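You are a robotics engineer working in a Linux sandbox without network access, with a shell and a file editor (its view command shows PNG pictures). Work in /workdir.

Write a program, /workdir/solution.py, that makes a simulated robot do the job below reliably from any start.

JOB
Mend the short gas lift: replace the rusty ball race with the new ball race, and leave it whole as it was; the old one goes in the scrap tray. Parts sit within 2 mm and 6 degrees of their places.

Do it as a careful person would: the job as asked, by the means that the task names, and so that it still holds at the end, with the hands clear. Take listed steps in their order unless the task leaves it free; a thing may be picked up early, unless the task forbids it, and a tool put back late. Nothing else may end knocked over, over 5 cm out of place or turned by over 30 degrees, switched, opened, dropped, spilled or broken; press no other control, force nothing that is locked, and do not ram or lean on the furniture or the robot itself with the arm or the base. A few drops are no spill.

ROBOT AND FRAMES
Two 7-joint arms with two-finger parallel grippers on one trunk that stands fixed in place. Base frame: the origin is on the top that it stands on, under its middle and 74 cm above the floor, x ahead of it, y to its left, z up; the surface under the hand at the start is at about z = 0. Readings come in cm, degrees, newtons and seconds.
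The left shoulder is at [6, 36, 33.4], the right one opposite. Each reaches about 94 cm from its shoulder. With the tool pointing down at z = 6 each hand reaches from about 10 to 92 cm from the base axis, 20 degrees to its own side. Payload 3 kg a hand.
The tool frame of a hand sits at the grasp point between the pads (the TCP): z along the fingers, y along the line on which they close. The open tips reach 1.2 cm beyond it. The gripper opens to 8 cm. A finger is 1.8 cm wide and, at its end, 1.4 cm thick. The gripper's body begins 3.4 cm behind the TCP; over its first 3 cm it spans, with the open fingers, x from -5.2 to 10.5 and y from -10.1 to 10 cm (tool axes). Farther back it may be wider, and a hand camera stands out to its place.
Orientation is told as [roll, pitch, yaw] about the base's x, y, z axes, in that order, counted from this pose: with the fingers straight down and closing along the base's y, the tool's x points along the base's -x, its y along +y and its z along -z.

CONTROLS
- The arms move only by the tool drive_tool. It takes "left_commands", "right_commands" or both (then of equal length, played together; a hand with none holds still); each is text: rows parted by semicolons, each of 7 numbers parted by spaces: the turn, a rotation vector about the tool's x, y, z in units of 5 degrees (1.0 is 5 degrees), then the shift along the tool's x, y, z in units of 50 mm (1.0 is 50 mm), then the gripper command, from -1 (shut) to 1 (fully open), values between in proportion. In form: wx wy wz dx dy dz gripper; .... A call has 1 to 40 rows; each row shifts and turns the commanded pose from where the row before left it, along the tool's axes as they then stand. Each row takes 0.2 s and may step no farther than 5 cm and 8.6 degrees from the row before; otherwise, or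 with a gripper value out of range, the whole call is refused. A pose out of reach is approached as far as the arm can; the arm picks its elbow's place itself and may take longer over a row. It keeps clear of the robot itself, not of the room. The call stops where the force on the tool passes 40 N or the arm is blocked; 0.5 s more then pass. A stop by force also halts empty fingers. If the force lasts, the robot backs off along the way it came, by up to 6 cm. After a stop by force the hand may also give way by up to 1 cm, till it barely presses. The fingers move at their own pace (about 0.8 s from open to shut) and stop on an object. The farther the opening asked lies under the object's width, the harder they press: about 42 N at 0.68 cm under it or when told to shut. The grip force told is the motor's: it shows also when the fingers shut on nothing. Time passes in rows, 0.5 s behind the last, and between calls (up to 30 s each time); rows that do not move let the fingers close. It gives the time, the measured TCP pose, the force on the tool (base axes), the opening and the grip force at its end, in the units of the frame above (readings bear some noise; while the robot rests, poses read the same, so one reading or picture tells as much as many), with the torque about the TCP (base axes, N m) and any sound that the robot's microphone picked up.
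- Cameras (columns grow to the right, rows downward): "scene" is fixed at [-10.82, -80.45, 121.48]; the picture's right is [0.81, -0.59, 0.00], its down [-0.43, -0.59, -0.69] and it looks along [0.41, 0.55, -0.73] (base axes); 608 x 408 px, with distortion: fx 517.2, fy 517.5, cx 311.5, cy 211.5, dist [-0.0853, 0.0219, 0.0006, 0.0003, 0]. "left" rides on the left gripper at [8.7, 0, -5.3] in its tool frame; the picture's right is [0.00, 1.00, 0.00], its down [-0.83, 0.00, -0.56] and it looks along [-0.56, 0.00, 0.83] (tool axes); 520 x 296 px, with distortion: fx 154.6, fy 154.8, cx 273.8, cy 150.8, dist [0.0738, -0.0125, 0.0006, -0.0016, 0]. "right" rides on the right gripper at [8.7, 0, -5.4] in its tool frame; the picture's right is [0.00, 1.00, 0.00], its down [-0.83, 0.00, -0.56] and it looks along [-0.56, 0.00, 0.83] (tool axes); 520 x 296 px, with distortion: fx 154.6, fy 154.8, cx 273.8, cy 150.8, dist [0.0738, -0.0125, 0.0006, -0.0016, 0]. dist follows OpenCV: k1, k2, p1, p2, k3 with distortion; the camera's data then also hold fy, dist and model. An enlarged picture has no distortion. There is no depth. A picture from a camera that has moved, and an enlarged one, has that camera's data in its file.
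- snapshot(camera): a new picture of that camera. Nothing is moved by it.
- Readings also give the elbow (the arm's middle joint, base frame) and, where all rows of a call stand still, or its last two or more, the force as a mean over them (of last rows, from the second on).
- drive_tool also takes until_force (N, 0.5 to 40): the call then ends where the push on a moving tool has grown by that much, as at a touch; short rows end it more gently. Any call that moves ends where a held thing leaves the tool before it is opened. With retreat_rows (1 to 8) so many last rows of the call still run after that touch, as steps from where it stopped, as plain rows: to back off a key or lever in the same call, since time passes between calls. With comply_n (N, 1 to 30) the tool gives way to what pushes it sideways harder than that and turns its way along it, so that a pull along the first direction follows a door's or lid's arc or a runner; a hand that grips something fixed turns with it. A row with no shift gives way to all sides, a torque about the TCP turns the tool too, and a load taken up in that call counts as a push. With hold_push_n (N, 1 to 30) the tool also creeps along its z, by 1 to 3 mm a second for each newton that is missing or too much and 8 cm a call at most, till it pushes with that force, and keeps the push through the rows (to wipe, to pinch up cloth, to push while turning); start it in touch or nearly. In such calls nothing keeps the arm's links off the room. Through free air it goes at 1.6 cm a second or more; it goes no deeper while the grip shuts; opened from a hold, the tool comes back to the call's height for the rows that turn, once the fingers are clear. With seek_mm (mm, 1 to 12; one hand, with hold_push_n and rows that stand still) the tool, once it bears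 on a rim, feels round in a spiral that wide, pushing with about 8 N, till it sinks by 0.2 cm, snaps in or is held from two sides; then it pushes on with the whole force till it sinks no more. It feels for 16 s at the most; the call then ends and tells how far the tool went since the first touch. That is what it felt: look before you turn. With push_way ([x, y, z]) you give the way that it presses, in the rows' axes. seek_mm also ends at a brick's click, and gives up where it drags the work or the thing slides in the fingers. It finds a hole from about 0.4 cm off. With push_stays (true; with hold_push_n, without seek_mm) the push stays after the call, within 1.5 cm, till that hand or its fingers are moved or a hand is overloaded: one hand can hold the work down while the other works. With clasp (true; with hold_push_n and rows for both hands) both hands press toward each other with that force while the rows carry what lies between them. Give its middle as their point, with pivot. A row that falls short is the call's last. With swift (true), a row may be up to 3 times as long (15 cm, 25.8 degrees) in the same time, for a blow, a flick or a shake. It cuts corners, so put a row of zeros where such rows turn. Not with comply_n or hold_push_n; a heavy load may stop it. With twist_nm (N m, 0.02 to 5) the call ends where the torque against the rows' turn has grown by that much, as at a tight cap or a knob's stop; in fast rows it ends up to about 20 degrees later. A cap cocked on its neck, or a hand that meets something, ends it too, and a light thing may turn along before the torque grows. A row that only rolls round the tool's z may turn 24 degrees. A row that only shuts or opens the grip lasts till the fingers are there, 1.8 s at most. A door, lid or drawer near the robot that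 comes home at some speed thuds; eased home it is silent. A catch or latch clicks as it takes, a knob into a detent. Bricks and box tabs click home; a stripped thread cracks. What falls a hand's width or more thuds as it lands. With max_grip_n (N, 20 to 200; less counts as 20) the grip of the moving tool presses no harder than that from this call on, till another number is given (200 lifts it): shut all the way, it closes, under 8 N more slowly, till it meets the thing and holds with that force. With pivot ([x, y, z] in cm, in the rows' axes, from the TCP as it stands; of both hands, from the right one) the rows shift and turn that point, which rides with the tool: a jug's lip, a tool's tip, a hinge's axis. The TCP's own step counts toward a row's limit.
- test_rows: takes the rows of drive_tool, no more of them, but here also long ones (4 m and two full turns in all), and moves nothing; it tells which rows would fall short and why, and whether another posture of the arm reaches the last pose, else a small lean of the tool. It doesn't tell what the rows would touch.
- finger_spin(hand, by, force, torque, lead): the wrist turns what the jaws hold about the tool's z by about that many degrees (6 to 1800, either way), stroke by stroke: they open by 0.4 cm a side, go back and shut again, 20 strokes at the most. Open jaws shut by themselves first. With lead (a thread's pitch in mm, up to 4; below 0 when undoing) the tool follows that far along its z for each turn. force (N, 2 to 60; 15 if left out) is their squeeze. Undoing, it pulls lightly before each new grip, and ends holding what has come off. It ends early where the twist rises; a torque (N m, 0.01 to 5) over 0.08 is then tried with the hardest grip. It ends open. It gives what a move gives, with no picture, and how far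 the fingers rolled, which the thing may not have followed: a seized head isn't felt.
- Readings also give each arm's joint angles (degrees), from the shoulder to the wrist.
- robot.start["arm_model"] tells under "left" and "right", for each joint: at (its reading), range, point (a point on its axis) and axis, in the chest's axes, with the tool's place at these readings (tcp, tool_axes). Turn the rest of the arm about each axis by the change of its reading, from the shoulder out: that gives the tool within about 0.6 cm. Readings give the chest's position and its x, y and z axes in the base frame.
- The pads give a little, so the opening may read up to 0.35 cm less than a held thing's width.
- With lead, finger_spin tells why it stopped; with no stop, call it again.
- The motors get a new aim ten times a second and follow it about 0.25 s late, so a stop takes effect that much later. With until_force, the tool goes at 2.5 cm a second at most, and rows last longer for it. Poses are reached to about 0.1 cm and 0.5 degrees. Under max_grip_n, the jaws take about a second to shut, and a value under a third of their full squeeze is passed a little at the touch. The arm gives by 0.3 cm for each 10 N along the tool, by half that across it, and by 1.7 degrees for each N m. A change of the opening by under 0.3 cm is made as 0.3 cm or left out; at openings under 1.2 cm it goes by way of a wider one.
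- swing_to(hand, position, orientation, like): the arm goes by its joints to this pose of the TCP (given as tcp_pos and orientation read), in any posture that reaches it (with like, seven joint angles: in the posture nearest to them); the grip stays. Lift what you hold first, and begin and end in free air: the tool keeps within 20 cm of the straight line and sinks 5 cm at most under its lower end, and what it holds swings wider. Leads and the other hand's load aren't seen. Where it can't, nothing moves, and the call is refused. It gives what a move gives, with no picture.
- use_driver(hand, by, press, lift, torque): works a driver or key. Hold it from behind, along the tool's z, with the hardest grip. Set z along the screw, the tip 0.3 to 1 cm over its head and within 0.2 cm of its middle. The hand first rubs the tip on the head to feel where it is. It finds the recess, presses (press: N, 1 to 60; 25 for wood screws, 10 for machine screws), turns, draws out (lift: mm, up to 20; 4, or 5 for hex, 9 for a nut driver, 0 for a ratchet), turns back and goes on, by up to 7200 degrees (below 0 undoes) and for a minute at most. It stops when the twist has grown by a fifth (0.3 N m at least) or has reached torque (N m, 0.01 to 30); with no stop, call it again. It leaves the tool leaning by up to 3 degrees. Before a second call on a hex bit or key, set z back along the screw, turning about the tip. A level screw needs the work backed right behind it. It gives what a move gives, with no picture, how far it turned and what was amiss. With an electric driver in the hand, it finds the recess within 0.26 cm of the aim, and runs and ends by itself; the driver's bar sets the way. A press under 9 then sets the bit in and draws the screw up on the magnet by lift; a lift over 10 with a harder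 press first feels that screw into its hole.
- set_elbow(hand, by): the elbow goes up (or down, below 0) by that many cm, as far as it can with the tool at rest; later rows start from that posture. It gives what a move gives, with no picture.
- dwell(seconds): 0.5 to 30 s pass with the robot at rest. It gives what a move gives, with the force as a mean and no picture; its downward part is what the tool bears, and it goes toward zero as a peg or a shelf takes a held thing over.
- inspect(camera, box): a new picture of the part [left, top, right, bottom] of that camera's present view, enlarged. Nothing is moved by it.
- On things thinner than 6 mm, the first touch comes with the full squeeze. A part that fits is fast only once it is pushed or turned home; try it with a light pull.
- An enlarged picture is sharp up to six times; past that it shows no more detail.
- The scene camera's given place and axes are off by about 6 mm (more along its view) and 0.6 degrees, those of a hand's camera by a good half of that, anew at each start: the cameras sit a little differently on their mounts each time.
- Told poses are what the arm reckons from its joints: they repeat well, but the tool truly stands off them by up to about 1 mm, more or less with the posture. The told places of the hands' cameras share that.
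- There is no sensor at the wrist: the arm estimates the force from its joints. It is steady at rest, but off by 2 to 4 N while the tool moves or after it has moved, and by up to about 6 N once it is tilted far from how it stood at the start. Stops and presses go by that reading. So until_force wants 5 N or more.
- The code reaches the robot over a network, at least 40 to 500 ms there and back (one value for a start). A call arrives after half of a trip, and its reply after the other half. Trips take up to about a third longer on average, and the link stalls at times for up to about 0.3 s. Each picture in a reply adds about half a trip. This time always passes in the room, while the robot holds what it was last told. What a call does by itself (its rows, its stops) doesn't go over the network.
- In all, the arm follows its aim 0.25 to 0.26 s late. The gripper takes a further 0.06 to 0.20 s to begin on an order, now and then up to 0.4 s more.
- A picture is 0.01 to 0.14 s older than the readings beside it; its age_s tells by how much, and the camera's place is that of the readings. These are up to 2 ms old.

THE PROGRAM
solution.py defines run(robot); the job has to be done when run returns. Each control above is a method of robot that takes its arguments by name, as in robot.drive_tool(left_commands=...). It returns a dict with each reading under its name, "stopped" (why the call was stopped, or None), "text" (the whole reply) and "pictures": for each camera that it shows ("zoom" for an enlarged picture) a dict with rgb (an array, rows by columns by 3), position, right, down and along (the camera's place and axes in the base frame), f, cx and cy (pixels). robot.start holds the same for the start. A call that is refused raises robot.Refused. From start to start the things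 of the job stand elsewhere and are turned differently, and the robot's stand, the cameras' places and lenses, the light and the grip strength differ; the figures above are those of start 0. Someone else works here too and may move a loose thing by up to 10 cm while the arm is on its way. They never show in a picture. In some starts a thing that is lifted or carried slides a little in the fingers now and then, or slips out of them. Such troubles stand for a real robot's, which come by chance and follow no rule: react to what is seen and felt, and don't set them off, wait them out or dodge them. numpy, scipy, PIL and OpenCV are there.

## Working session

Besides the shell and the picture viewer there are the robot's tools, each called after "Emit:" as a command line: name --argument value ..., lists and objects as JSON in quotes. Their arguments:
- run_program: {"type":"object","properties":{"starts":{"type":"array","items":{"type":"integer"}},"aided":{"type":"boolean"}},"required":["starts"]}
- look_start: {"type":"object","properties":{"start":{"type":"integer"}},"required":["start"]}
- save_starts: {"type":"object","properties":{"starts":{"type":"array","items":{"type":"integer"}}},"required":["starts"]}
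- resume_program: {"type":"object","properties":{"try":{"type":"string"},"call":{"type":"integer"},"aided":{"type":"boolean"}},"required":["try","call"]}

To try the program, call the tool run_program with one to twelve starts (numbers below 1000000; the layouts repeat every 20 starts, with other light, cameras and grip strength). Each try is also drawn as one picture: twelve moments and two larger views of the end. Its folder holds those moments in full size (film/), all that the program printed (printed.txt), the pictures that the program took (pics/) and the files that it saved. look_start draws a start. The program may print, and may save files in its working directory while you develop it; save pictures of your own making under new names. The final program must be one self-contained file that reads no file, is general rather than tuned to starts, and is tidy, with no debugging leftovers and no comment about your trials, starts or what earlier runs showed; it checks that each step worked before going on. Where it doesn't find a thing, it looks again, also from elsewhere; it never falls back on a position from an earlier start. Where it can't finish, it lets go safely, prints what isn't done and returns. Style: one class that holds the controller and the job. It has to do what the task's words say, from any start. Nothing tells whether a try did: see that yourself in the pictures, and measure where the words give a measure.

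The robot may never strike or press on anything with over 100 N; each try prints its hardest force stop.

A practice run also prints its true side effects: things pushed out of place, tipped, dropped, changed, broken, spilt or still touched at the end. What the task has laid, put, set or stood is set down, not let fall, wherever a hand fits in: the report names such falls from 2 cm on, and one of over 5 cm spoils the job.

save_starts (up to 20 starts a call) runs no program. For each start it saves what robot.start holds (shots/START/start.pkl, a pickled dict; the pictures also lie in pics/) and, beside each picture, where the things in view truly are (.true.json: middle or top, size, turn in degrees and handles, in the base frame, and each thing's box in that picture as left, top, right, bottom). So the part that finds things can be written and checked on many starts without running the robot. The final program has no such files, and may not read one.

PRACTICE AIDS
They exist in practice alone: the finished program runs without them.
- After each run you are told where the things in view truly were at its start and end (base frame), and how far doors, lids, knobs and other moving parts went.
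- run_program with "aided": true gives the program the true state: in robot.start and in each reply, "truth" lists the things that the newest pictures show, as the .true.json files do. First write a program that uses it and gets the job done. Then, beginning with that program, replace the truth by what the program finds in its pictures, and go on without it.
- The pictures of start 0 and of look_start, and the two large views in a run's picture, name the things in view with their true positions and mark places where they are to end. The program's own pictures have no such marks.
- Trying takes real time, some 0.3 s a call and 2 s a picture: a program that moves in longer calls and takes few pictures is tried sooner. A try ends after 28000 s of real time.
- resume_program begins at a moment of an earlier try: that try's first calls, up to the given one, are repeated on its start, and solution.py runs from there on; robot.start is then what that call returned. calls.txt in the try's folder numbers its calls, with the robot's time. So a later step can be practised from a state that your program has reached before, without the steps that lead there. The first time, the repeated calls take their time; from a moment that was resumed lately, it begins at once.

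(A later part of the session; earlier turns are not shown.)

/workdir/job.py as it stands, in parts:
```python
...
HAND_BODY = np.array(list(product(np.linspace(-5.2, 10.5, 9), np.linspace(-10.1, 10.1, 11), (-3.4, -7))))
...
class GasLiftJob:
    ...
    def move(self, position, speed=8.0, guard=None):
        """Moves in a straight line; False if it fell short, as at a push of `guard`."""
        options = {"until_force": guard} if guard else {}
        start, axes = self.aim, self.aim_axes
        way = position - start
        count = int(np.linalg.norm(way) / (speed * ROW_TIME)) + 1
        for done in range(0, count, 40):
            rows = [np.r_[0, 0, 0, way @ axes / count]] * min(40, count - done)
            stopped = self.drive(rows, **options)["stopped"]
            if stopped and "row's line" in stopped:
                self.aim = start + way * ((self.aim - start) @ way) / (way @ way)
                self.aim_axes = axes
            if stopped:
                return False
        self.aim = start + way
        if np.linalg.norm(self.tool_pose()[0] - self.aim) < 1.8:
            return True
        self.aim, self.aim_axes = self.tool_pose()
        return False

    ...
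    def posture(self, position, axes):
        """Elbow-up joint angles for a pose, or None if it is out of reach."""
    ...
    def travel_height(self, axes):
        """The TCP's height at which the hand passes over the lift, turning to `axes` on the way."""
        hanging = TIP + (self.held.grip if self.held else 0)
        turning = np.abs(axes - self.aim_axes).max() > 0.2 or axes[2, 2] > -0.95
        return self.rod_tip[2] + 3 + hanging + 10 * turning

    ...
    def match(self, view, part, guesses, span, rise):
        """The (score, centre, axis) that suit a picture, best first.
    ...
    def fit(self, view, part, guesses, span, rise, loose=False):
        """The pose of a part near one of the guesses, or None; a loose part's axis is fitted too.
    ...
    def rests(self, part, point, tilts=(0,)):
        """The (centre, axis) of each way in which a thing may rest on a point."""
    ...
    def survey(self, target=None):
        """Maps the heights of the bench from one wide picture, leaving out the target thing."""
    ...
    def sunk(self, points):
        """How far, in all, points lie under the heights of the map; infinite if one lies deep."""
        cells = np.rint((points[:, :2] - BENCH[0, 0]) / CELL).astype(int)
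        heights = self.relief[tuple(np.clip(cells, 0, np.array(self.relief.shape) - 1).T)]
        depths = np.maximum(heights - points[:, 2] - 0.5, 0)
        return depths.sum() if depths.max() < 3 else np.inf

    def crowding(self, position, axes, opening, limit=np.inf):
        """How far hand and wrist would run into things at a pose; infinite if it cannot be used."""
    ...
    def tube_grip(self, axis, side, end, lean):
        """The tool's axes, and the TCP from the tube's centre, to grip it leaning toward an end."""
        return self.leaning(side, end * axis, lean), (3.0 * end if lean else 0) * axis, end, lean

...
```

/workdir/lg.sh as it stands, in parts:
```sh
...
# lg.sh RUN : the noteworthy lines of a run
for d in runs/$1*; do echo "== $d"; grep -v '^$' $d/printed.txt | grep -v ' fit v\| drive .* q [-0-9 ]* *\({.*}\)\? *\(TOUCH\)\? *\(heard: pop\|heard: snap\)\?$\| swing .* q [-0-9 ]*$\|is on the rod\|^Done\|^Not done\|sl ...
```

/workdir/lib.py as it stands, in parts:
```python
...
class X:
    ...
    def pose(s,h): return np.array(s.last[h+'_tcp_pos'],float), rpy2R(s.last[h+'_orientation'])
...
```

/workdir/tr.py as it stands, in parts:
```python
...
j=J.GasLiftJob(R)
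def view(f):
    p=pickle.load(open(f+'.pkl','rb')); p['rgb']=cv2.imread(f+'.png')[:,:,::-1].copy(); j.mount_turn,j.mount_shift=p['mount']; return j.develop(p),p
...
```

View /workdir/v/a.png

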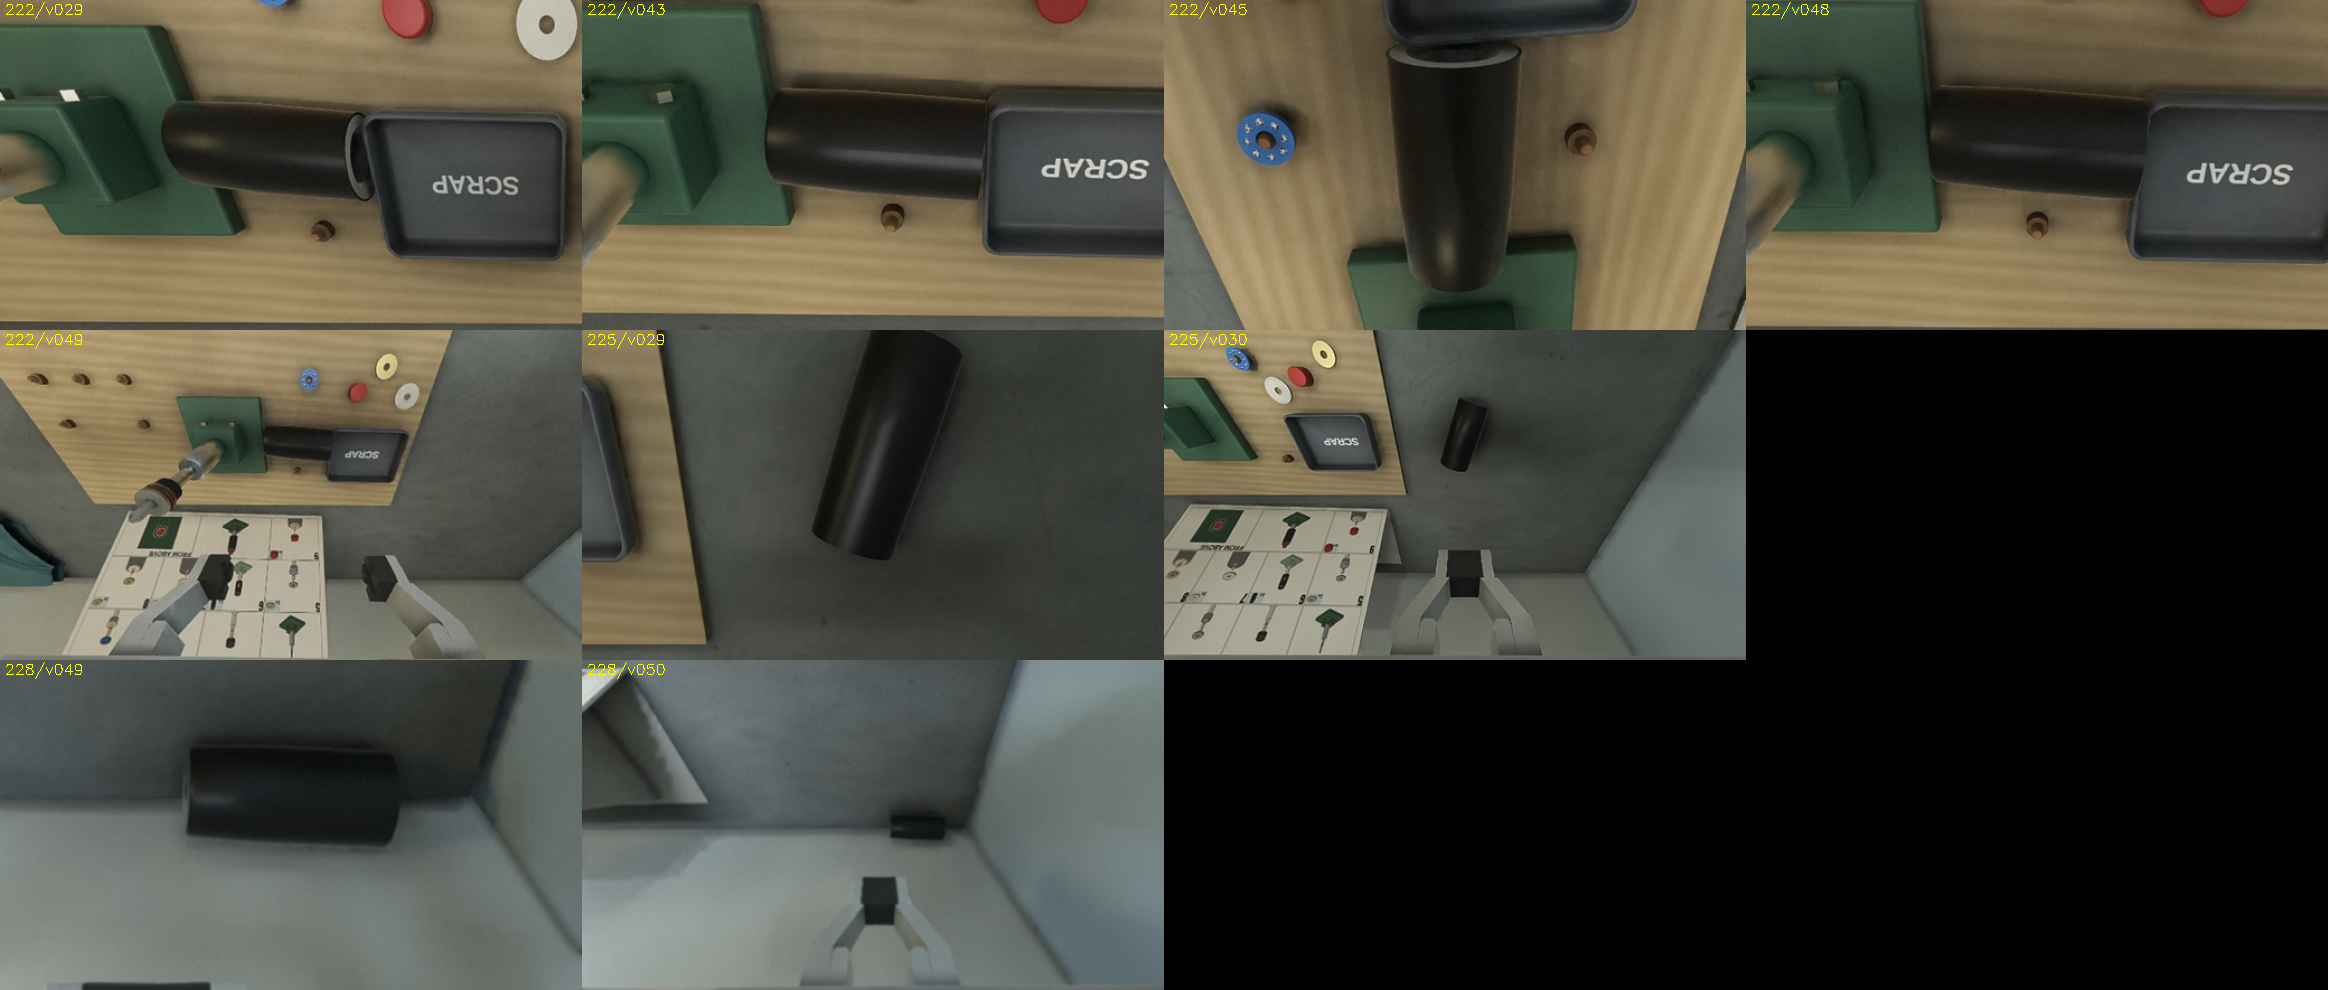

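```bash
cd /workdir && cat > t17.py <<'E'
import pickle,numpy as np,cv2,job as J,sys
from types import SimpleNamespace as NS
from tr import j,view
np.set_printoptions(suppress=True,precision=1,linewidth=200)
CASES={222:('035_start222/v049',[32,-22,22.3],[32.2,-10.5,3.4],[-0.08,-1,0]),
       225:('035_start225/v030',[32,-17,22.3],[33.8,25.5,2.5],[-0.953,0.304,0]),
       228:('035_start228/v050',[32,-22,22.3],[72.2,45,2.5],[0,1,0])}
def load(c):
    f,rod,cen,ax=CASES[c]; v,p=view('runs/'+f); j.look=lambda *a:v; j.rod_tip=np.array(rod,float); ax=np.array(ax,float)
    j.places={J.TUBE:NS(centre=np.array(cen),axis=ax/np.linalg.norm(ax))}; j.aim=np.array(p['tcp']); j.aim_axes=J.DOWNWARD; j.survey(J.TUBE)
def why(position,axes,opening):
    fingers=[(x,s*(opening/2+y),z) for x in (-0.9,0.9) for s in (1,-1) for y,z in ((0.2,J.TIP),(1.4,J.TIP),(2.4,-1),(4,-2.5))]
    o1=j.sunk(position+J.HAND_BODY@axes.T); o2=j.sunk(position+np.array(fingers)@axes.T)
    A=[j.posture(np.r_[position[:2],h],axes) for h in np.linspace(j.travel_height(axes),position[2],3)]
    return 'body %.1f fingers %.1f'%(o1,o2),[None if a is None else a.round().astype(int).tolist() for a in A],j.crowding(position,axes,opening)
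if __name__=='__main__':
  ims=[]
  for c in CASES:
    load(c); pose=j.places[J.TUBE]; print('==',c)
    for end,lean in ((1,45),(1,0),(-1,0),(-1,45)):
        axes,reach,_,_=j.tube_grip(pose.axis,J.UP,end,lean); print(end,lean,*why(pose.centre+reach,axes,7.5))
    ims.append(np.dstack([np.clip(j.relief,0,10)*25,np.nan_to_num(j.floor,nan=-0.4)*100+60,np.clip(j.relief,0,40)*6]).clip(0,255).astype(np.uint8)[:,60:])
  cv2.imwrite('v/a.png',cv2.resize(np.hstack(ims),None,fx=2,fy=2,interpolation=0))
E
python3 t17.py
```

```text
== 222
1 45 body inf fingers 0.0 [[70, 29, 0, 73, -20, 118, -28], [69, 36, 0, 86, -18, 99, -21], [69, 52, 0, 85, -18, 85, -17]] inf
1 0 body 0.0 fingers 0.0 [[61, -4, 0, 118, 0, 66, -34], [61, 8, 0, 130, 0, 42, -34], [61, 30, 0, 129, 0, 22, -34]] 0.0
-1 0 body inf fingers 0.0 [None, None, None] inf
-1 45 body 3.8 fingers 0.0 [None, None, None] inf
== 225
1 45 body inf fingers inf [None, None, None] inf
1 0 body inf fingers inf [[21, -49, 0, 155, 0, 73, -177], None, [5, 16, 0, 164, -63, 0, -129]] inf
-1 0 body inf fingers inf [[21, -48, 0, 155, 0, 73, 3], None, [5, 16, 0, 164, -63, 0, 51]] inf
-1 45 body inf fingers inf [[20, -10, 0, 124, 1, 110, 2], [20, 3, 0, 137, 1, 85, 1], [20, 28, 0, 135, 2, 62, 1]] inf
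== 228
1 45 body inf fingers 0.0 [[-22, 32, 0, 73, 41, 94, 64], [-21, 41, 0, 83, 42, 80, 52], [-20, 58, 0, 77, 45, 71, 44]] inf
1 0 body inf fingers 0.0 [[-8, 21, 0, 86, 0, 74, 82], [-8, 29, 0, 99, 0, 52, 82], [-8, 46, 0, 97, 0, 36, 82]] inf
-1 0 body inf fingers 0.0 [[-8, 21, 0, 86, 0, 74, -98], [-8, 29, 0, 99, 0, 52, -98], [-8, 46, 0, 97, 0, 36, -98]] inf
-1 45 body inf fingers inf [[6, 22, 0, 89, -46, 79, -70], [5, 33, 0, 96, -50, 66, -57], [4, 52, 0, 90, -56, 58, -46]] inf
```

View /workdir/v/a.png

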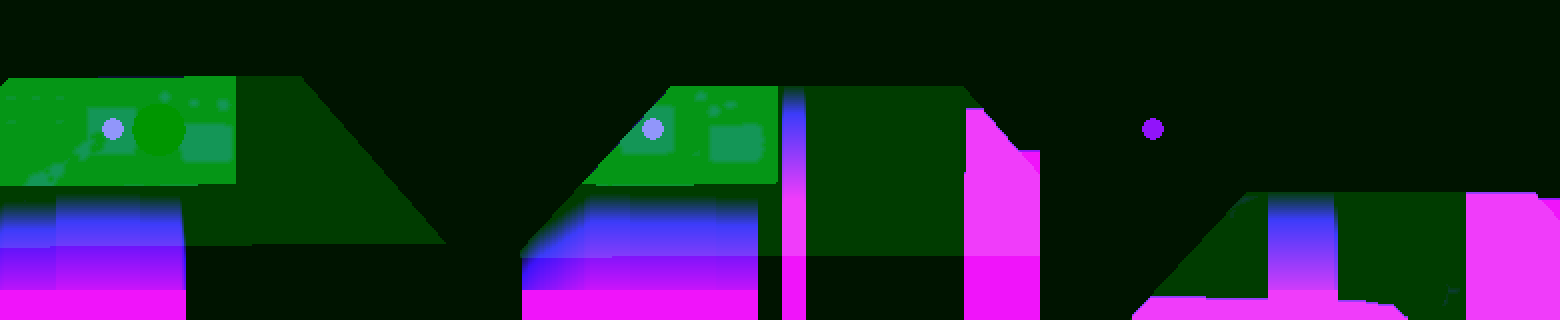

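```bash
cd /workdir && cat > t18.py <<'E'
"""Collects close pictures of lying tubes."""
import glob,pickle,numpy as np,cv2,job as J,sys
from tr import j,view
def cases(pats=('033','034','035')):
    out=[]
    for d in sorted(sum([glob.glob(f'runs/{p}_*') for p in pats],[])):
        seen=set()
        try: f=open(d+'/fits.pkl','rb')
        except: continue
        while True:
            try: n,name,guesses,span,rise,loose,c=pickle.load(f)
            except EOFError: break
            if name!='outer tube' or not loose or n in seen: continue
            p=pickle.load(open(f'{d}/v{n:03d}.pkl','rb')); t=[t for t in p['truth'] or [] if t['name']=='outer tube']
            if t and t[0]['tilt']>30 and np.linalg.norm(guesses[0][0][:2]-t[0]['centre'][:2])<4 and p['w']!=4.8:
                seen.add(n); out.append((f'{d}/v{n:03d}',t[0],guesses,span,rise))
    return out
if __name__=='__main__':
    C=cases(); print(len(C)); print(C[0][1])
    ims=[]
    for k,(f,t,g,_,_) in enumerate(C):
        print(k,f,t['centre'],t['tilt'],t.get('turn'),len(g))
        im=cv2.imread(f+'.png'); im=cv2.resize(im,(190,170),interpolation=cv2.INTER_AREA); im=cv2.convertScaleAbs(im,alpha=1.5); cv2.putText(im,str(k),(4,14),0,0.5,(0,255,255),1); ims.append(im)
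    while len(ims)%10: ims.append(ims[0]*0)
    cv2.imwrite('v/a.png',np.vstack([np.hstack(ims[i:i+10]) for i in range(0,len(ims),10)]))
E
python3 t18.py
```

```text
39
{'name': 'outer tube', 'centre': [34.2, 26.8, 2.5], 'size': [5.0, 5.0, 10.0], 'yaw': -131.0, 'tilt': 90, 'foot_top_z': [-1.1, 6.1]}
0 runs/034_start205/v029 [34.2, 26.8, 2.5] 90 None 38
1 runs/034_start205/v031 [34.2, 26.8, 2.5] 90 None 1
2 runs/034_start205/v032 [34.2, 26.8, 2.5] 90 None 1
3 runs/034_start208/v029 [43.9, 6.2, 3.4] 90 None 38
4 runs/034_start208/v031 [43.9, 6.2, 3.4] 90 None 1
5 runs/034_start208/v032 [43.9, 6.2, 3.4] 90 None 1
6 runs/034_start208/v033 [43.9, 6.2, 3.4] 90 None 1
7 runs/034_start208/v035 [43.9, 6.2, 3.4] 90 None 1
8 runs/034_start208/v036 [43.9, 6.2, 3.4] 90 None 1
9 runs/035_start222/v029 [32.2, -10.5, 3.4] 90 None 110
10 runs/035_start222/v033 [32.2, -10.5, 3.4] 90 None 110
11 runs/035_start222/v043 [32.2, -10.5, 3.4] 90 None 110
12 runs/035_start222/v045 [32.2, -10.5, 3.4] 90 None 1
13 runs/035_start222/v046 [32.2, -10.5, 3.4] 90 None 1
14 runs/035_start222/v048 [32.2, -10.5, 3.4] 90 None 110
15 runs/035_start225/v029 [33.8, 25.5, 2.5] 90 None 110
16 runs/035_start227/v029 [37.5, 23.9, 2.5] 90 None 110
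17 runs/035_start227/v031 [37.5, 23.9, 2.5] 90 None 1
18 runs/035_start227/v032 [37.5, 23.9, 2.5] 90 None 1
19 runs/035_start228/v049 [72.0, 45.0, 2.5] 90 None 110
20 runs/035_start230/v035 [27.3, 28.7, 2.5] 90 None 110
21 runs/035_start230/v037 [27.3, 28.7, 2.5] 90 None 1
22 runs/035_start230/v038 [27.3, 28.7, 2.5] 90 None 1
23 runs/035_start230/v039 [41.7, 21.2, 5.0] 180 None 1
24 runs/035_start230/v041 [41.7, 21.2, 5.0] 180 None 110
25 runs/035_start230/v043 [41.7, 21.2, 5.0] 180 None 1
26 runs/035_start230/v044 [41.7, 21.2, 5.0] 180 None 1
27 runs/035_start230/v051 [51.9, 13.0, 2.4] 90 None 1
28 runs/035_start230/v053 [51.9, 13.0, 2.4] 90 None 110
29 runs/035_start230/v055 [51.9, 13.0, 2.4] 90 None 1
30 runs/035_start230/v057 [51.9, 13.0, 2.4] 90 None 1
31 runs/035_start230/v058 [51.9, 13.0, 2.4] 90 None 1
32 runs/035_start230/v059 [45.2, 24.0, 2.4] 90 None 1
33 runs/035_start230/v061 [45.2, 24.0, 2.4] 90 None 110
34 runs/035_start230/v063 [45.2, 24.0, 2.4] 90 None 1
35 runs/035_start230/v064 [45.2, 24.0, 2.4] 90 None 1
36 runs/035_start234/v031 [29.1, 6.3, 5.4] 69 None 110
37 runs/035_start234/v033 [29.1, 6.3, 5.4] 69 None 1
38 runs/035_start234/v034 [29.1, 6.3, 5.4] 69 None 1
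```

View /workdir/v/a.png

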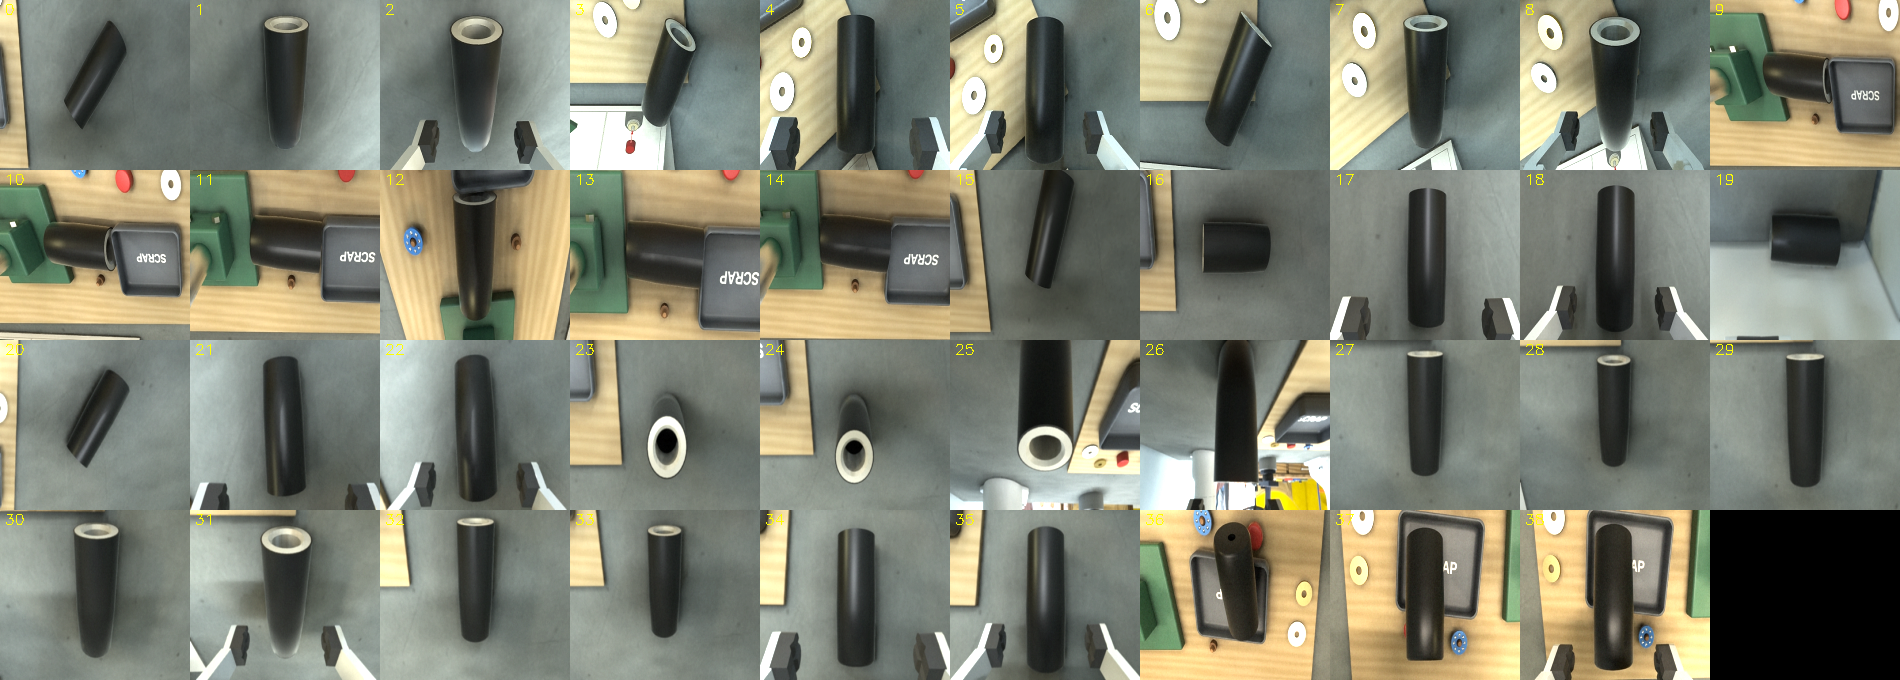

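```bash
cd /workdir && cat > t19.py <<'E'
import numpy as np,job as J,sys
from tr import j,view
from t18 import cases
np.set_printoptions(suppress=True,precision=2,linewidth=200)
for k,(f,t,g,span,rise) in enumerate(cases()):
    if t['tilt']==180: continue
    v,p=view(f); c=np.array(t['centre']); 
    ms=j.match(v,J.TUBE,[(c,a) for _,a in j.rests(J.TUBE,c,(0,) if t['tilt']==90 else (20,-20))[2:]],0.3,0.1); a=ms[0][2]
    s=np.sign(a[0]+0.3*a[1]); a=a*s
    out=[]
    for d in (1,-1):
        P=j.fit(v,J.TUBE,[(c,d*a)],0.6,1,True)
        out.append('%+d: '%d+('none' if P is None else 'merit %.2f tilt %+5.1f err %s'%(P.merit,np.degrees(np.arcsin(P.axis[2])),P.centre-c)))
    print(k,f[9:],a,t['yaw'],*['%-56s'%o for o in out])
E
python3 t19.py
```

```text
0 start205/v029 [ 0.77 -0.64 -0.  ] -131.0 +1: merit 1.40 tilt  +3.8 err [ 0.07 -0.13 -0.13]        -1: merit 1.58 tilt  -0.5 err [ 0.01  0.01 -0.13]       
1 start205/v031 [ 0.77 -0.64 -0.  ] -131.0 +1: merit 1.03 tilt  -1.1 err [-0.09  0.14 -0.61]        -1: merit 1.44 tilt  +0.3 err [-0.2   0.19 -0.57]       
2 start205/v032 [ 0.77 -0.64 -0.  ] -131.0 +1: merit 1.20 tilt  +3.1 err [-0.08  0.09 -0.16]        -1: merit 1.52 tilt  +0.7 err [-0.17  0.17 -0.12]       
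3 start208/v029 [ 0.87 -0.5   0.  ] 62.0 +1: merit 1.59 tilt  +1.2 err [ 0.15 -0.14 -0.45]        -1: merit 1.13 tilt  -0.0 err [ 0.11 -0.1  -0.72]       
4 start208/v031 [ 0.87 -0.5   0.  ] 62.0 +1: merit 1.48 tilt  -0.1 err [-0.12  0.03 -0.16]        -1: merit 1.32 tilt  +5.9 err [-0.27  0.13 -0.1 ]       
5 start208/v032 [ 0.87 -0.5   0.  ] 62.0 +1: merit 1.44 tilt  -0.0 err [-0.15  0.05 -0.17]        -1: merit 1.40 tilt  +7.8 err [-0.27  0.14 -0.11]       
6 start208/v033 [ 0.87 -0.5  -0.  ] 62.0 +1: merit 1.49 tilt  -0.3 err [-0.05 -0.02 -0.2 ]        -1: merit 1.19 tilt  +4.7 err [ 0.13 -0.01 -1.06]       
7 start208/v035 [ 0.87 -0.5   0.  ] 62.0 +1: merit 1.52 tilt  -0.0 err [ 0.03 -0.14 -0.55]        -1: merit 1.05 tilt  -0.7 err [-0.06 -0.09 -0.52]       
8 start208/v036 [ 0.87 -0.5   0.  ] 62.0 +1: merit 1.44 tilt  +0.9 err [ 0.   -0.11 -0.15]        -1: merit 1.04 tilt  +1.5 err [-0.02 -0.22 -0.67]       
9 start222/v029 [-0.  1. -0.] -4.0 +1: none                                                 -1: merit 1.29 tilt  +3.5 err [ 0.42 -0.76 -1.04]       
10 start222/v033 [ 0.17  0.98 -0.  ] -4.0 +1: none                                                 -1: merit 1.04 tilt  +3.7 err [ 0.57 -0.64 -0.84]       
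11 start222/v043 [0.17 0.98 0.  ] -4.0 +1: merit 1.18 tilt  +2.7 err [0.11 0.14 0.01]           -1: merit 1.14 tilt  +1.3 err [ 0.18 -0.06 -0.1 ]       
12 start222/v045 [0. 1. 0.] -4.0 +1: merit 1.01 tilt  +1.8 err [-0.03 -0.04 -0.21]        -1: merit 1.17 tilt  -0.5 err [-0.04 -0.09  0.05]       
13 start222/v046 [-0.  1. -0.] -4.0 +1: merit 0.98 tilt  +2.2 err [ 0.17 -0.01  0.59]        -1: merit 1.05 tilt  -1.9 err [ 0.03 -0.08  0.65]       
14 start222/v048 [-0.  1. -0.] -4.0 +1: merit 1.06 tilt  +0.4 err [0.22 0.01 0.07]           -1: merit 1.17 tilt  -0.3 err [ 0.2  -0.04 -0.1 ]       
15 start225/v029 [ 0.94 -0.34  0.  ] -108.0 +1: merit 1.33 tilt  +3.6 err [ 0.17 -0.02 -0.04]        -1: merit 1.56 tilt  -0.5 err [ 0.03 -0.03 -0.14]       
16 start227/v029 [0. 1. 0.] 51.0 +1: merit 1.49 tilt  -0.8 err [ 0.04 -0.04 -0.07]        -1: merit 1.40 tilt  +5.1 err [ 0.36  0.1  -0.79]       
17 start227/v031 [0. 1. 0.] 51.0 +1: merit 1.67 tilt  -0.8 err [ 0.03  0.09 -0.07]        -1: merit 1.39 tilt  +6.1 err [ 0.01 -0.09 -0.05]       
18 start227/v032 [0. 1. 0.] 51.0 +1: merit 1.73 tilt  -0.3 err [ 0.05  0.07 -0.06]        -1: merit 1.57 tilt  +8.8 err [ 0.05 -0.09 -0.02]       
19 start228/v049 [-0.  1. -0.] -6.0 +1: merit 1.25 tilt  +4.4 err [ 0.12  0.19 -0.05]        -1: merit 1.49 tilt  -3.2 err [ 0.48  0.27 -0.62]       
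20 start230/v035 [ 0.87 -0.5  -0.  ] -119.0 +1: merit 1.46 tilt  +4.6 err [ 0.14 -0.03 -0.21]        -1: merit 1.59 tilt  -0.7 err [ 0.05  0.09 -0.12]       
21 start230/v037 [ 0.87 -0.5  -0.  ] -119.0 +1: merit 1.42 tilt  +5.8 err [ 0.1  -0.04  0.  ]        -1: merit 1.66 tilt  -0.7 err [-0.07  0.02  0.  ]       
22 start230/v038 [ 0.87 -0.5  -0.  ] -119.0 +1: merit 1.40 tilt  +7.0 err [ 0.1  -0.02  0.02]        -1: merit 1.59 tilt  -0.5 err [-0.06  0.02  0.02]       
27 start230/v051 [1. 0. 0.] 90.0 +1: merit 1.61 tilt  +0.0 err [ 0.11 -0.06 -0.24]        -1: merit 1.29 tilt  -4.1 err [-0.07 -0.03 -0.17]       
28 start230/v053 [1. 0. 0.] 90.0 +1: merit 1.55 tilt  +0.5 err [ 0.16 -0.08 -0.32]        -1: merit 1.22 tilt  -0.5 err [ 0.16 -0.04 -0.7 ]       
29 start230/v055 [1. 0. 0.] 90.0 +1: merit 1.59 tilt  +0.1 err [ 0.13 -0.06 -0.24]        -1: merit 1.26 tilt  -4.2 err [-0.05 -0.12 -0.07]       
30 start230/v057 [1. 0. 0.] 90.0 +1: merit 1.42 tilt  +1.2 err [ 0.09 -0.04 -0.28]        -1: merit 1.08 tilt  -0.5 err [-0.01 -0.04 -0.49]       
31 start230/v058 [1. 0. 0.] 90.0 +1: merit 1.48 tilt  -0.2 err [ 0.13 -0.01 -0.49]        -1: merit 0.94 tilt  +3.1 err [-0.14  0.05 -0.05]       
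32 start230/v059 [1. 0. 0.] 89.0 +1: merit 1.54 tilt  +0.1 err [ 0.11  0.07 -0.18]        -1: merit 1.25 tilt  +1.3 err [ 0.16  0.01 -0.71]       
33 start230/v061 [1. 0. 0.] 89.0 +1: merit 1.56 tilt  +0.6 err [ 0.16 -0.05 -0.29]        -1: merit 1.25 tilt  -0.1 err [ 0.16  0.01 -0.66]       
34 start230/v063 [1. 0. 0.] 89.0 +1: merit 1.64 tilt  -1.2 err [ 0.02 -0.02  0.02]        -1: merit 1.43 tilt  +5.9 err [-0.15 -0.01  0.04]       
35 start230/v064 [1. 0. 0.] 89.0 +1: merit 1.66 tilt  -1.4 err [-0.   -0.01  0.01]        -1: merit 1.41 tilt  +7.7 err [-0.17  0.01  0.05]       
36 start234/v031 [ 0.94  0.   -0.34] -86.0 +1: merit 0.95 tilt -17.1 err [ 0.32 -0.06 -0.04]        -1: merit 1.41 tilt +21.0 err [ 0.1  -0.05  0.04]       
37 start234/v033 [ 0.94  0.   -0.34] -86.0 +1: merit 1.36 tilt -11.2 err [ 0.21 -0.2  -0.46]        -1: merit 1.62 tilt +20.5 err [ 0.02 -0.19 -0.17]       
38 start234/v034 [ 0.94  0.   -0.34] -86.0 +1: merit 1.45 tilt -13.6 err [ 0.2  -0.21 -0.17]        -1: merit 1.53 tilt +18.9 err [ 0.04 -0.14 -0.1 ]       
```

```bash
cd /workdir && grep -v '^$' runs/035_start230/printed.txt | awk '/FORCED/{f=1} f' | grep -v 'nofit' | awk '{t=substr($1,3)+0} t>=235' | sed 's/stopped in row [0-9]* (left hand)://; s/; the commanded pose is now the measured one//; s/until_force/uf/' | cut -c1-200 | head -90
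```

```text
t=236.5 #130 swing [38.99, 20.99, 26.4] [0.0, 0.0, 0.0] F [-0.9, -0.5, 0.2] w 6.05 q 22 -28 2 157 1 50 24  
t=236.5   scan v040 outer tube 0.29 [40.4 21.4  5.8] [0. 0. 1.] 3.6s
t=236.5   fit v041 outer tube [42.18 21.22  3.84] [-0.022  0.009 -1.   ] merit 1.29 met 0.28 ERR [ 0.48  0.02 -1.16] tilt 180
t=247.1 #133 swing [42.15, 21.25, 26.39] [0.0, 0.1, -0.1] F [-1.4, -0.8, -0.6] w 6.05 q 21 -22 1 153 0 50 22  
t=248.5 #135 drive [42.13, 21.23, 26.4] [0.0, 0.0, -0.1] F [-1.4, -0.9, -0.5] w 7.53 q 21 -22 1 153 0 50 22  
t=249.9 #136 drive [42.14, 21.21, 28.38] [0.0, 0.0, -0.1] F [-1.6, -1.2, -0.4] w 7.53 q 21 -24 1 151 0 53 22  
t=251.2 #137 drive [42.15, 21.21, 36.49] [0.0, -0.1, -0.1] F [-0.5, -0.9, -1.1] w 7.53 q 21 -29 1 143 1 66 22  
t=256.4 #138 swing [42.3, 21.21, 36.41] [-0.8, -45.9, -179.4] F [-1.5, -1.2, 0.0] w 7.53 q 20 0 -4 113 12 111 -164  
t=264.6 #139 drive [42.02, 21.23, 17.9] [-0.9, -45.9, -179.3] F [-1.0, -1.2, 0.9] w 7.53 q 16 14 1 126 11 86 -169 {'uf': 10} 
t=264.6   fit v043 outer tube [41.64 21.25  4.8 ] [ 0.024  0.011 -1.   ] merit 1.39 met 0.47 ERR [-0.06  0.05 -0.2 ] tilt 180
t=268.0 #141 drive [41.45, 21.25, 12.45] [-0.9, -45.9, -179.3] F [-0.9, -2.2, -0.9] w 7.53 q 16 19 1 127 12 78 -170 {'uf': 10} 
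t=268.0   fit v044 outer tube [41.69 21.24  4.85] [ 0.014  0.003 -1.   ] merit 1.53 met 0.89 ERR [-0.01  0.04 -0.15] tilt 180
t=269.5 #143 drive [41.45, 21.26, 12.45] [-0.9, -45.8, -179.3] F [-0.9, -2.1, -0.9] w 7.53 q 16 19 1 127 12 78 -170  
t=271.9 #144 drive [41.46, 21.24, 8.33] [-0.9, -45.8, -179.3] F [-0.7, -1.0, -0.1] w 7.53 q 15 24 2 127 12 74 -170 {'uf': 8} 
t=273.2 #145 drive [41.43, 21.27, 7.94] [-0.9, -45.8, -179.3] F [-2.0, -1.9, 0.1] w 7.53 q 15 25 2 127 12 73 -170 {'uf': 8} 
t=275.0 #146 drive [41.44, 21.31, 7.97] [-0.7, -45.9, -179.5] F [-2.4, -1.6, 0.0] w 4.87 q 15 25 2 127 12 73 -171  
t=276.6 #147 drive [41.46, 21.26, 9.94] [-0.7, -45.8, -179.5] F [-1.1, -1.2, -2.5] w 4.87 q 15 22 2 127 12 75 -170  
t=279.7 #148 drive [41.83, 21.37, 44.54] [-0.7, -45.5, -179.4] F [-0.4, -1.9, -0.7] w 4.87 q 12 -2 3 105 12 122 -162  
t=280.5 #149 swing [41.82, 21.39, 44.45] [-0.7, -45.6, -179.4] F [-0.3, -1.6, -0.4] w 0.0 q 12 -2 3 105 12 121 -162  stopped (left hand): the held thing left the tool heard: thud
t=281.4 #150 drive [41.82, 21.39, 44.44] [-0.7, -45.6, -179.4] F [-0.3, -1.6, -0.4] w 0.0 q 12 -2 3 105 12 121 -162  
t=286.6 #151 swing [41.81, 21.42, 36.39] [0.0, 0.0, -0.1] F [-0.2, -1.4, -0.8] w 0.0 q 22 -30 0 144 0 66 22  
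t=286.6   fit v045 outer tube [42.25 21.68  5.76] [-0.049 -0.013  0.999] merit 0.99 met 0.58 
t=288.3 #153 swing [39.81, 21.38, 26.44] [0.0, 0.0, -0.1] F [-0.2, 0.0, 1.0] w 0.0 q 22 -27 2 156 1 50 22  
t=288.3   scan v046 outer tube 0.27 [40.8 21.8  5.8] [0. 0. 1.] 4.3s
t=288.3   fit v047 outer tube [42.63 21.71  3.82] [-0.019  0.009 -1.   ] merit 1.28 met 0.32 
t=299.6 #156 swing [42.62, 21.75, 26.44] [0.0, 0.1, -0.1] F [-1.6, -0.7, -0.4] w 0.0 q 21 -22 1 152 0 50 21  
t=301.7 #158 drive [42.6, 21.74, 26.44] [0.0, 0.0, -0.1] F [-1.5, -0.7, -0.4] w 7.53 q 21 -22 1 152 0 50 21  
t=303.0 #159 drive [42.63, 21.69, 28.42] [0.0, 0.0, -0.1] F [-0.6, -1.2, 0.0] w 7.53 q 21 -24 1 151 0 53 21  
t=304.3 #160 drive [42.59, 21.71, 36.5] [-0.1, -0.1, -0.1] F [-0.7, -0.8, -0.7] w 7.53 q 20 -29 1 142 0 66 21  
t=309.5 #161 swing [42.69, 21.74, 36.41] [-1.0, -45.5, -179.3] F [-1.1, -0.7, -0.5] w 7.53 q 19 1 -4 113 11 111 -165  
t=317.7 #162 drive [42.5, 21.71, 17.7] [-1.0, -45.6, -179.3] F [-1.9, -1.0, 0.6] w 7.53 q 15 14 1 125 11 85 -169 {'uf': 10} 
t=317.7   fit v049 outer tube [42.07 21.72  4.82] [ 0.023 -0.006 -1.   ] merit 1.48 met 0.49 
t=321.1 #164 drive [41.95, 21.72, 12.22] [-1.0, -45.6, -179.3] F [-0.5, -2.4, -0.1] w 7.53 q 15 20 2 127 11 78 -170 {'uf': 10} 
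t=321.1   fit v050 outer tube [42.13 21.73  4.85] [ 0.009  0.004 -1.   ] merit 1.39 met 0.79 
t=322.6 #166 drive [41.95, 21.72, 12.21] [-1.0, -45.5, -179.3] F [-0.5, -2.5, -0.1] w 7.53 q 15 20 2 127 11 78 -170  
t=325.1 #167 drive [41.91, 21.79, 8.12] [-1.0, -45.5, -179.3] F [-0.5, -2.3, 0.1] w 7.53 q 14 25 2 126 11 73 -170 {'uf': 8} 
t=326.4 #168 drive [41.93, 21.77, 7.8] [-1.0, -45.5, -179.3] F [-0.9, -2.3, 0.1] w 7.53 q 14 25 2 126 11 73 -171 {'uf': 8} 
t=328.1 #169 drive [41.94, 21.76, 7.8] [-0.8, -45.5, -179.5] F [-1.0, -1.7, 0.6] w 4.87 q 14 25 2 126 11 73 -171  
t=329.6 #170 drive [42.02, 21.76, 9.79] [-0.8, -45.5, -179.4] F [-0.4, -1.5, -2.0] w 4.87 q 14 23 2 127 11 75 -170  
t=332.7 #171 drive [42.25, 21.78, 44.29] [-0.8, -45.6, -179.4] F [-1.3, -0.9, -3.7] w 4.87 q 12 -2 3 104 12 121 -163  
t=335.8 #172 swing [48.97, 12.97, 44.27] [0.2, 44.8, -179.8] F [1.0, 0.3, -3.3] w 4.87 q 31 -30 0 145 -43 32 -118  
t=352.0 #173 drive [49.0, 12.99, 5.41] [0.2, 44.8, -179.8] F [0.5, -0.7, -3.3] w 4.87 q 16 22 14 140 -133 33 -24 {'uf': 10} 
t=356.7 #174 drive [49.08, 13.03, 2.23] [0.2, 44.8, -179.8] F [-0.1, -0.3, -0.8] w 4.87 q 16 28 14 138 -136 37 -21 {'uf': 6} TOUCH
t=357.7 #175 drive [49.0, 12.93, 2.25] [0.2, 44.8, -179.8] F [0.6, -0.2, -1.4] w 5.98 q 16 28 14 138 -136 37 -21  
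t=359.4 #176 drive [48.95, 13.01, 6.8] [0.1, 44.8, -179.8] F [0.9, -0.2, -2.0] w 5.98 q 16 20 14 141 -132 32 -26  
t=360.7 #177 drive [49.0, 13.07, 8.75] [0.2, 44.8, -179.8] F [-0.6, -0.2, -2.0] w 5.98 q 15 17 14 142 -130 30 -28  
t=363.4 #178 drive [48.96, 13.0, 36.51] [0.2, 44.7, -179.7] F [-0.5, -0.4, -2.9] w 5.98 q 23 -24 5 150 -55 22 -106  
t=367.4 #179 swing [51.98, 12.97, 36.4] [0.0, -0.1, 0.2] F [-0.1, -0.1, -0.9] w 5.98 q 21 -7 5 122 1 65 26  
t=367.4   fit v051 outer tube [52.85 13.07  3.57] [0.113 0.05  0.992] merit 0.88 met 0.39 ERR [0.95 0.07 1.17] tilt 90
t=369.1 #181 swing [50.04, 13.0, 26.41] [0.0, -0.2, 0.1] F [-0.7, -0.9, 0.0] w 5.98 q 21 -4 6 134 0 50 27  
t=369.1   scan v052 outer tube 0.53 [51.8 13.2  3.3] [1. 0. 0.] 5.1s
t=369.1   fit v053 outer tube [52.06 12.92  2.09] [1.    0.008 0.008] merit 1.55 met 0.42 ERR [ 0.16 -0.08 -0.31] tilt 90
t=381.3 #184 swing [52.1, 12.92, 26.44] [0.0, -0.1, 0.0] F [-0.7, -0.1, -0.7] w 5.98 q 21 -1 6 130 0 50 27  
t=382.8 #186 drive [52.09, 12.92, 26.43] [0.0, -0.2, 0.1] F [-0.8, -0.1, -0.5] w 7.46 q 21 -1 6 130 0 50 27  
t=384.1 #187 drive [52.06, 12.93, 28.46] [0.0, -0.2, 0.1] F [-1.5, -1.3, -0.6] w 7.46 q 21 -2 6 129 0 53 26  
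t=385.4 #188 drive [52.03, 12.92, 36.51] [0.0, -0.2, 0.1] F [-0.6, -0.6, -1.3] w 7.46 q 21 -7 6 122 1 65 26  
t=387.9 #189 swing [54.71, 12.88, 36.6] [0.7, 40.6, 1.3] F [0.1, -0.7, -0.1] w 7.46 q 19 23 0 81 14 114 22  stopped (left hand): the arm was blocked (hand on something outside)
t=389.9 #190 swing [52.05, 12.97, 36.37] [-0.1, -0.1, -0.2] F [0.2, -1.3, -0.3] w 7.46 q 24 -7 2 122 0 65 26  
t=389.9   fit v055 outer tube [52.03 12.94  2.16] [1.    0.003 0.002] merit 1.59 met 0.91 ERR [ 0.13 -0.06 -0.24] tilt 90
t=391.8 #192 swing [52.02, 12.98, 26.39] [-0.1, -0.1, -0.2] F [-0.8, -0.5, -0.1] w 7.46 q 24 -1 2 130 0 50 26  
t=393.0 #194 drive [52.02, 12.98, 26.4] [-0.1, -0.1, -0.2] F [-0.8, -0.6, 0.0] w 7.46 q 24 -1 2 130 0 50 26  
t=394.0 #195 swing [52.02, 12.98, 26.4] [-0.1, -0.1, 0.4] F [-0.4, -0.7, 0.1] w 7.46 q 24 -1 2 130 0 50 27  
t=396.4 #196 drive [52.06, 12.92, 13.21] [-0.1, 0.0, 0.3] F [0.6, -0.5, 0.0] w 7.46 q 24 14 3 135 -1 32 28  
t=396.4   fit v057 outer tube [51.97 12.95  2.18] [1.    0.005 0.016] merit 1.49 met 0.79 ERR [ 0.07 -0.05 -0.22] tilt 90
t=398.7 #198 drive [52.08, 12.9, 6.71] [-0.1, -0.1, 0.3] F [-1.1, -1.9, 0.5] w 7.46 q 24 23 2 134 -2 23 28  
t=398.7   fit v058 outer tube [52.03 12.99  1.9 ] [ 1.     0.001 -0.004] merit 1.47 met 0.58 ERR [ 0.13 -0.01 -0.5 ] tilt 90
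t=400.2 #200 drive [52.06, 12.93, 6.71] [-0.1, -0.1, 0.3] F [-1.1, -1.9, 0.4] w 7.46 q 24 23 2 134 -2 23 28  
t=402.7 #201 drive [52.09, 12.96, 2.29] [-0.1, -0.1, 0.4] F [-1.4, -0.2, 1.4] w 7.46 q 25 30 2 132 -2 18 29 {'uf': 8} 
t=404.0 #202 drive [52.1, 12.95, 1.89] [-0.1, -0.1, 0.4] F [-1.6, -0.7, 1.2] w 7.46 q 25 30 2 132 -2 18 29 {'uf': 8} 
t=405.8 #203 drive [52.11, 12.95, 1.9] [-0.1, -0.1, 0.4] F [-2.0, -0.8, 1.6] w 4.83 q 25 30 2 132 -2 18 29  
t=407.0 #204 drive [52.06, 12.95, 3.9] [-0.1, -0.1, 0.4] F [-1.0, 0.1, -2.8] w 4.83 q 24 27 2 133 -2 20 29  
t=409.9 #205 drive [52.05, 12.99, 34.34] [0.0, -0.1, 0.4] F [-0.7, -0.3, -1.1] w 4.83 q 23 -6 4 124 0 62 27  
t=411.3 #206 swing [45.49, 24.06, 34.31] [-0.1, -0.1, 0.1] F [-1.0, -1.4, -2.4] w 4.83 q 16 -24 1 142 0 62 17  
t=415.8 #207 drive [45.52, 24.01, 5.44] [0.0, -0.1, -0.2] F [-0.4, -0.8, -2.1] w 4.83 q 16 15 1 153 -1 12 18  
t=420.6 #208 drive [45.45, 24.01, 1.91] [0.0, -0.1, -0.2] F [-0.2, -0.8, -2.2] w 4.83 q 16 22 0 151 -2 7 18 {'uf': 6} TOUCH
t=421.6 #209 drive [45.48, 24.01, 1.9] [0.0, -0.1, -0.2] F [-0.1, -1.0, -0.2] w 6.02 q 16 22 0 151 -2 7 18  
t=423.3 #210 drive [45.48, 24.01, 6.39] [0.0, -0.1, -0.1] F [-1.3, -0.9, -0.4] w 6.02 q 16 13 1 153 -1 14 18  
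t=424.6 #211 drive [45.47, 23.98, 8.41] [0.0, -0.1, -0.1] F [-0.9, -1.0, -0.3] w 6.02 q 16 9 1 154 -1 17 17  
t=426.7 #212 drive [45.49, 24.02, 26.44] [0.0, -0.1, -0.2] F [-0.9, -0.2, -0.5] w 6.02 q 15 -18 2 149 1 49 16  
t=428.2 #214 swing [43.53, 23.97, 26.45] [0.0, -0.1, -0.1] F [-0.8, -0.8, 1.1] w 6.02 q 16 -22 2 152 1 49 17  
t=428.2   scan v060 outer tube 0.54 [45.1 24.2  3.3] [1. 0. 0.] 4.0s
t=428.2   fit v061 outer tube [45.36 23.95  2.11] [1.    0.    0.009] merit 1.57 met 0.41 ERR [ 0.16 -0.05 -0.29] tilt 90
t=439.4 #217 swing [45.36, 23.99, 26.45] [0.0, 0.0, -0.2] F [-1.4, -1.1, -0.1] w 6.02 q 15 -18 2 149 1 49 16  
t=440.9 #219 drive [45.34, 23.99, 26.45] [0.0, -0.1, -0.2] F [-1.6, -1.1, -0.3] w 7.53 q 15 -18 2 149 1 49 16  
t=442.2 #220 drive [45.33, 23.96, 28.48] [0.0, -0.1, -0.2] F [-0.5, 0.1, -0.1] w 7.53 q 15 -20 2 148 1 52 16  
t=443.5 #221 drive [45.27, 23.97, 36.43] [0.0, -0.1, -0.2] F [-0.7, -0.9, -0.5] w 7.53 q 15 -26 2 140 1 66 16  
t=445.5 #222 swing [48.36, 24.01, 36.43] [0.0, 44.5, 0.2] F [-0.9, -1.0, -0.3] w 7.53 q 13 9 -2 102 9 113 12  
t=455.4 #223 drive [48.36, 23.99, 13.05] [0.0, 44.5, 0.2] F [0.0, -1.5, 0.2] w 7.53 q 13 26 -1 115 9 83 8 {'uf': 10} 
t=455.4   fit v063 outer tube [45.22 23.97  2.43] [ 1.    -0.003 -0.018] merit 1.64 met 0.96 ERR [ 0.02 -0.03  0.03] tilt 90
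t=459.1 #225 drive [48.23, 23.93, 6.84] [0.0, 44.5, 0.2] F [0.0, -0.9, 1.1] w 7.53 q 13 33 0 115 9 77 7 {'uf': 10} 
```

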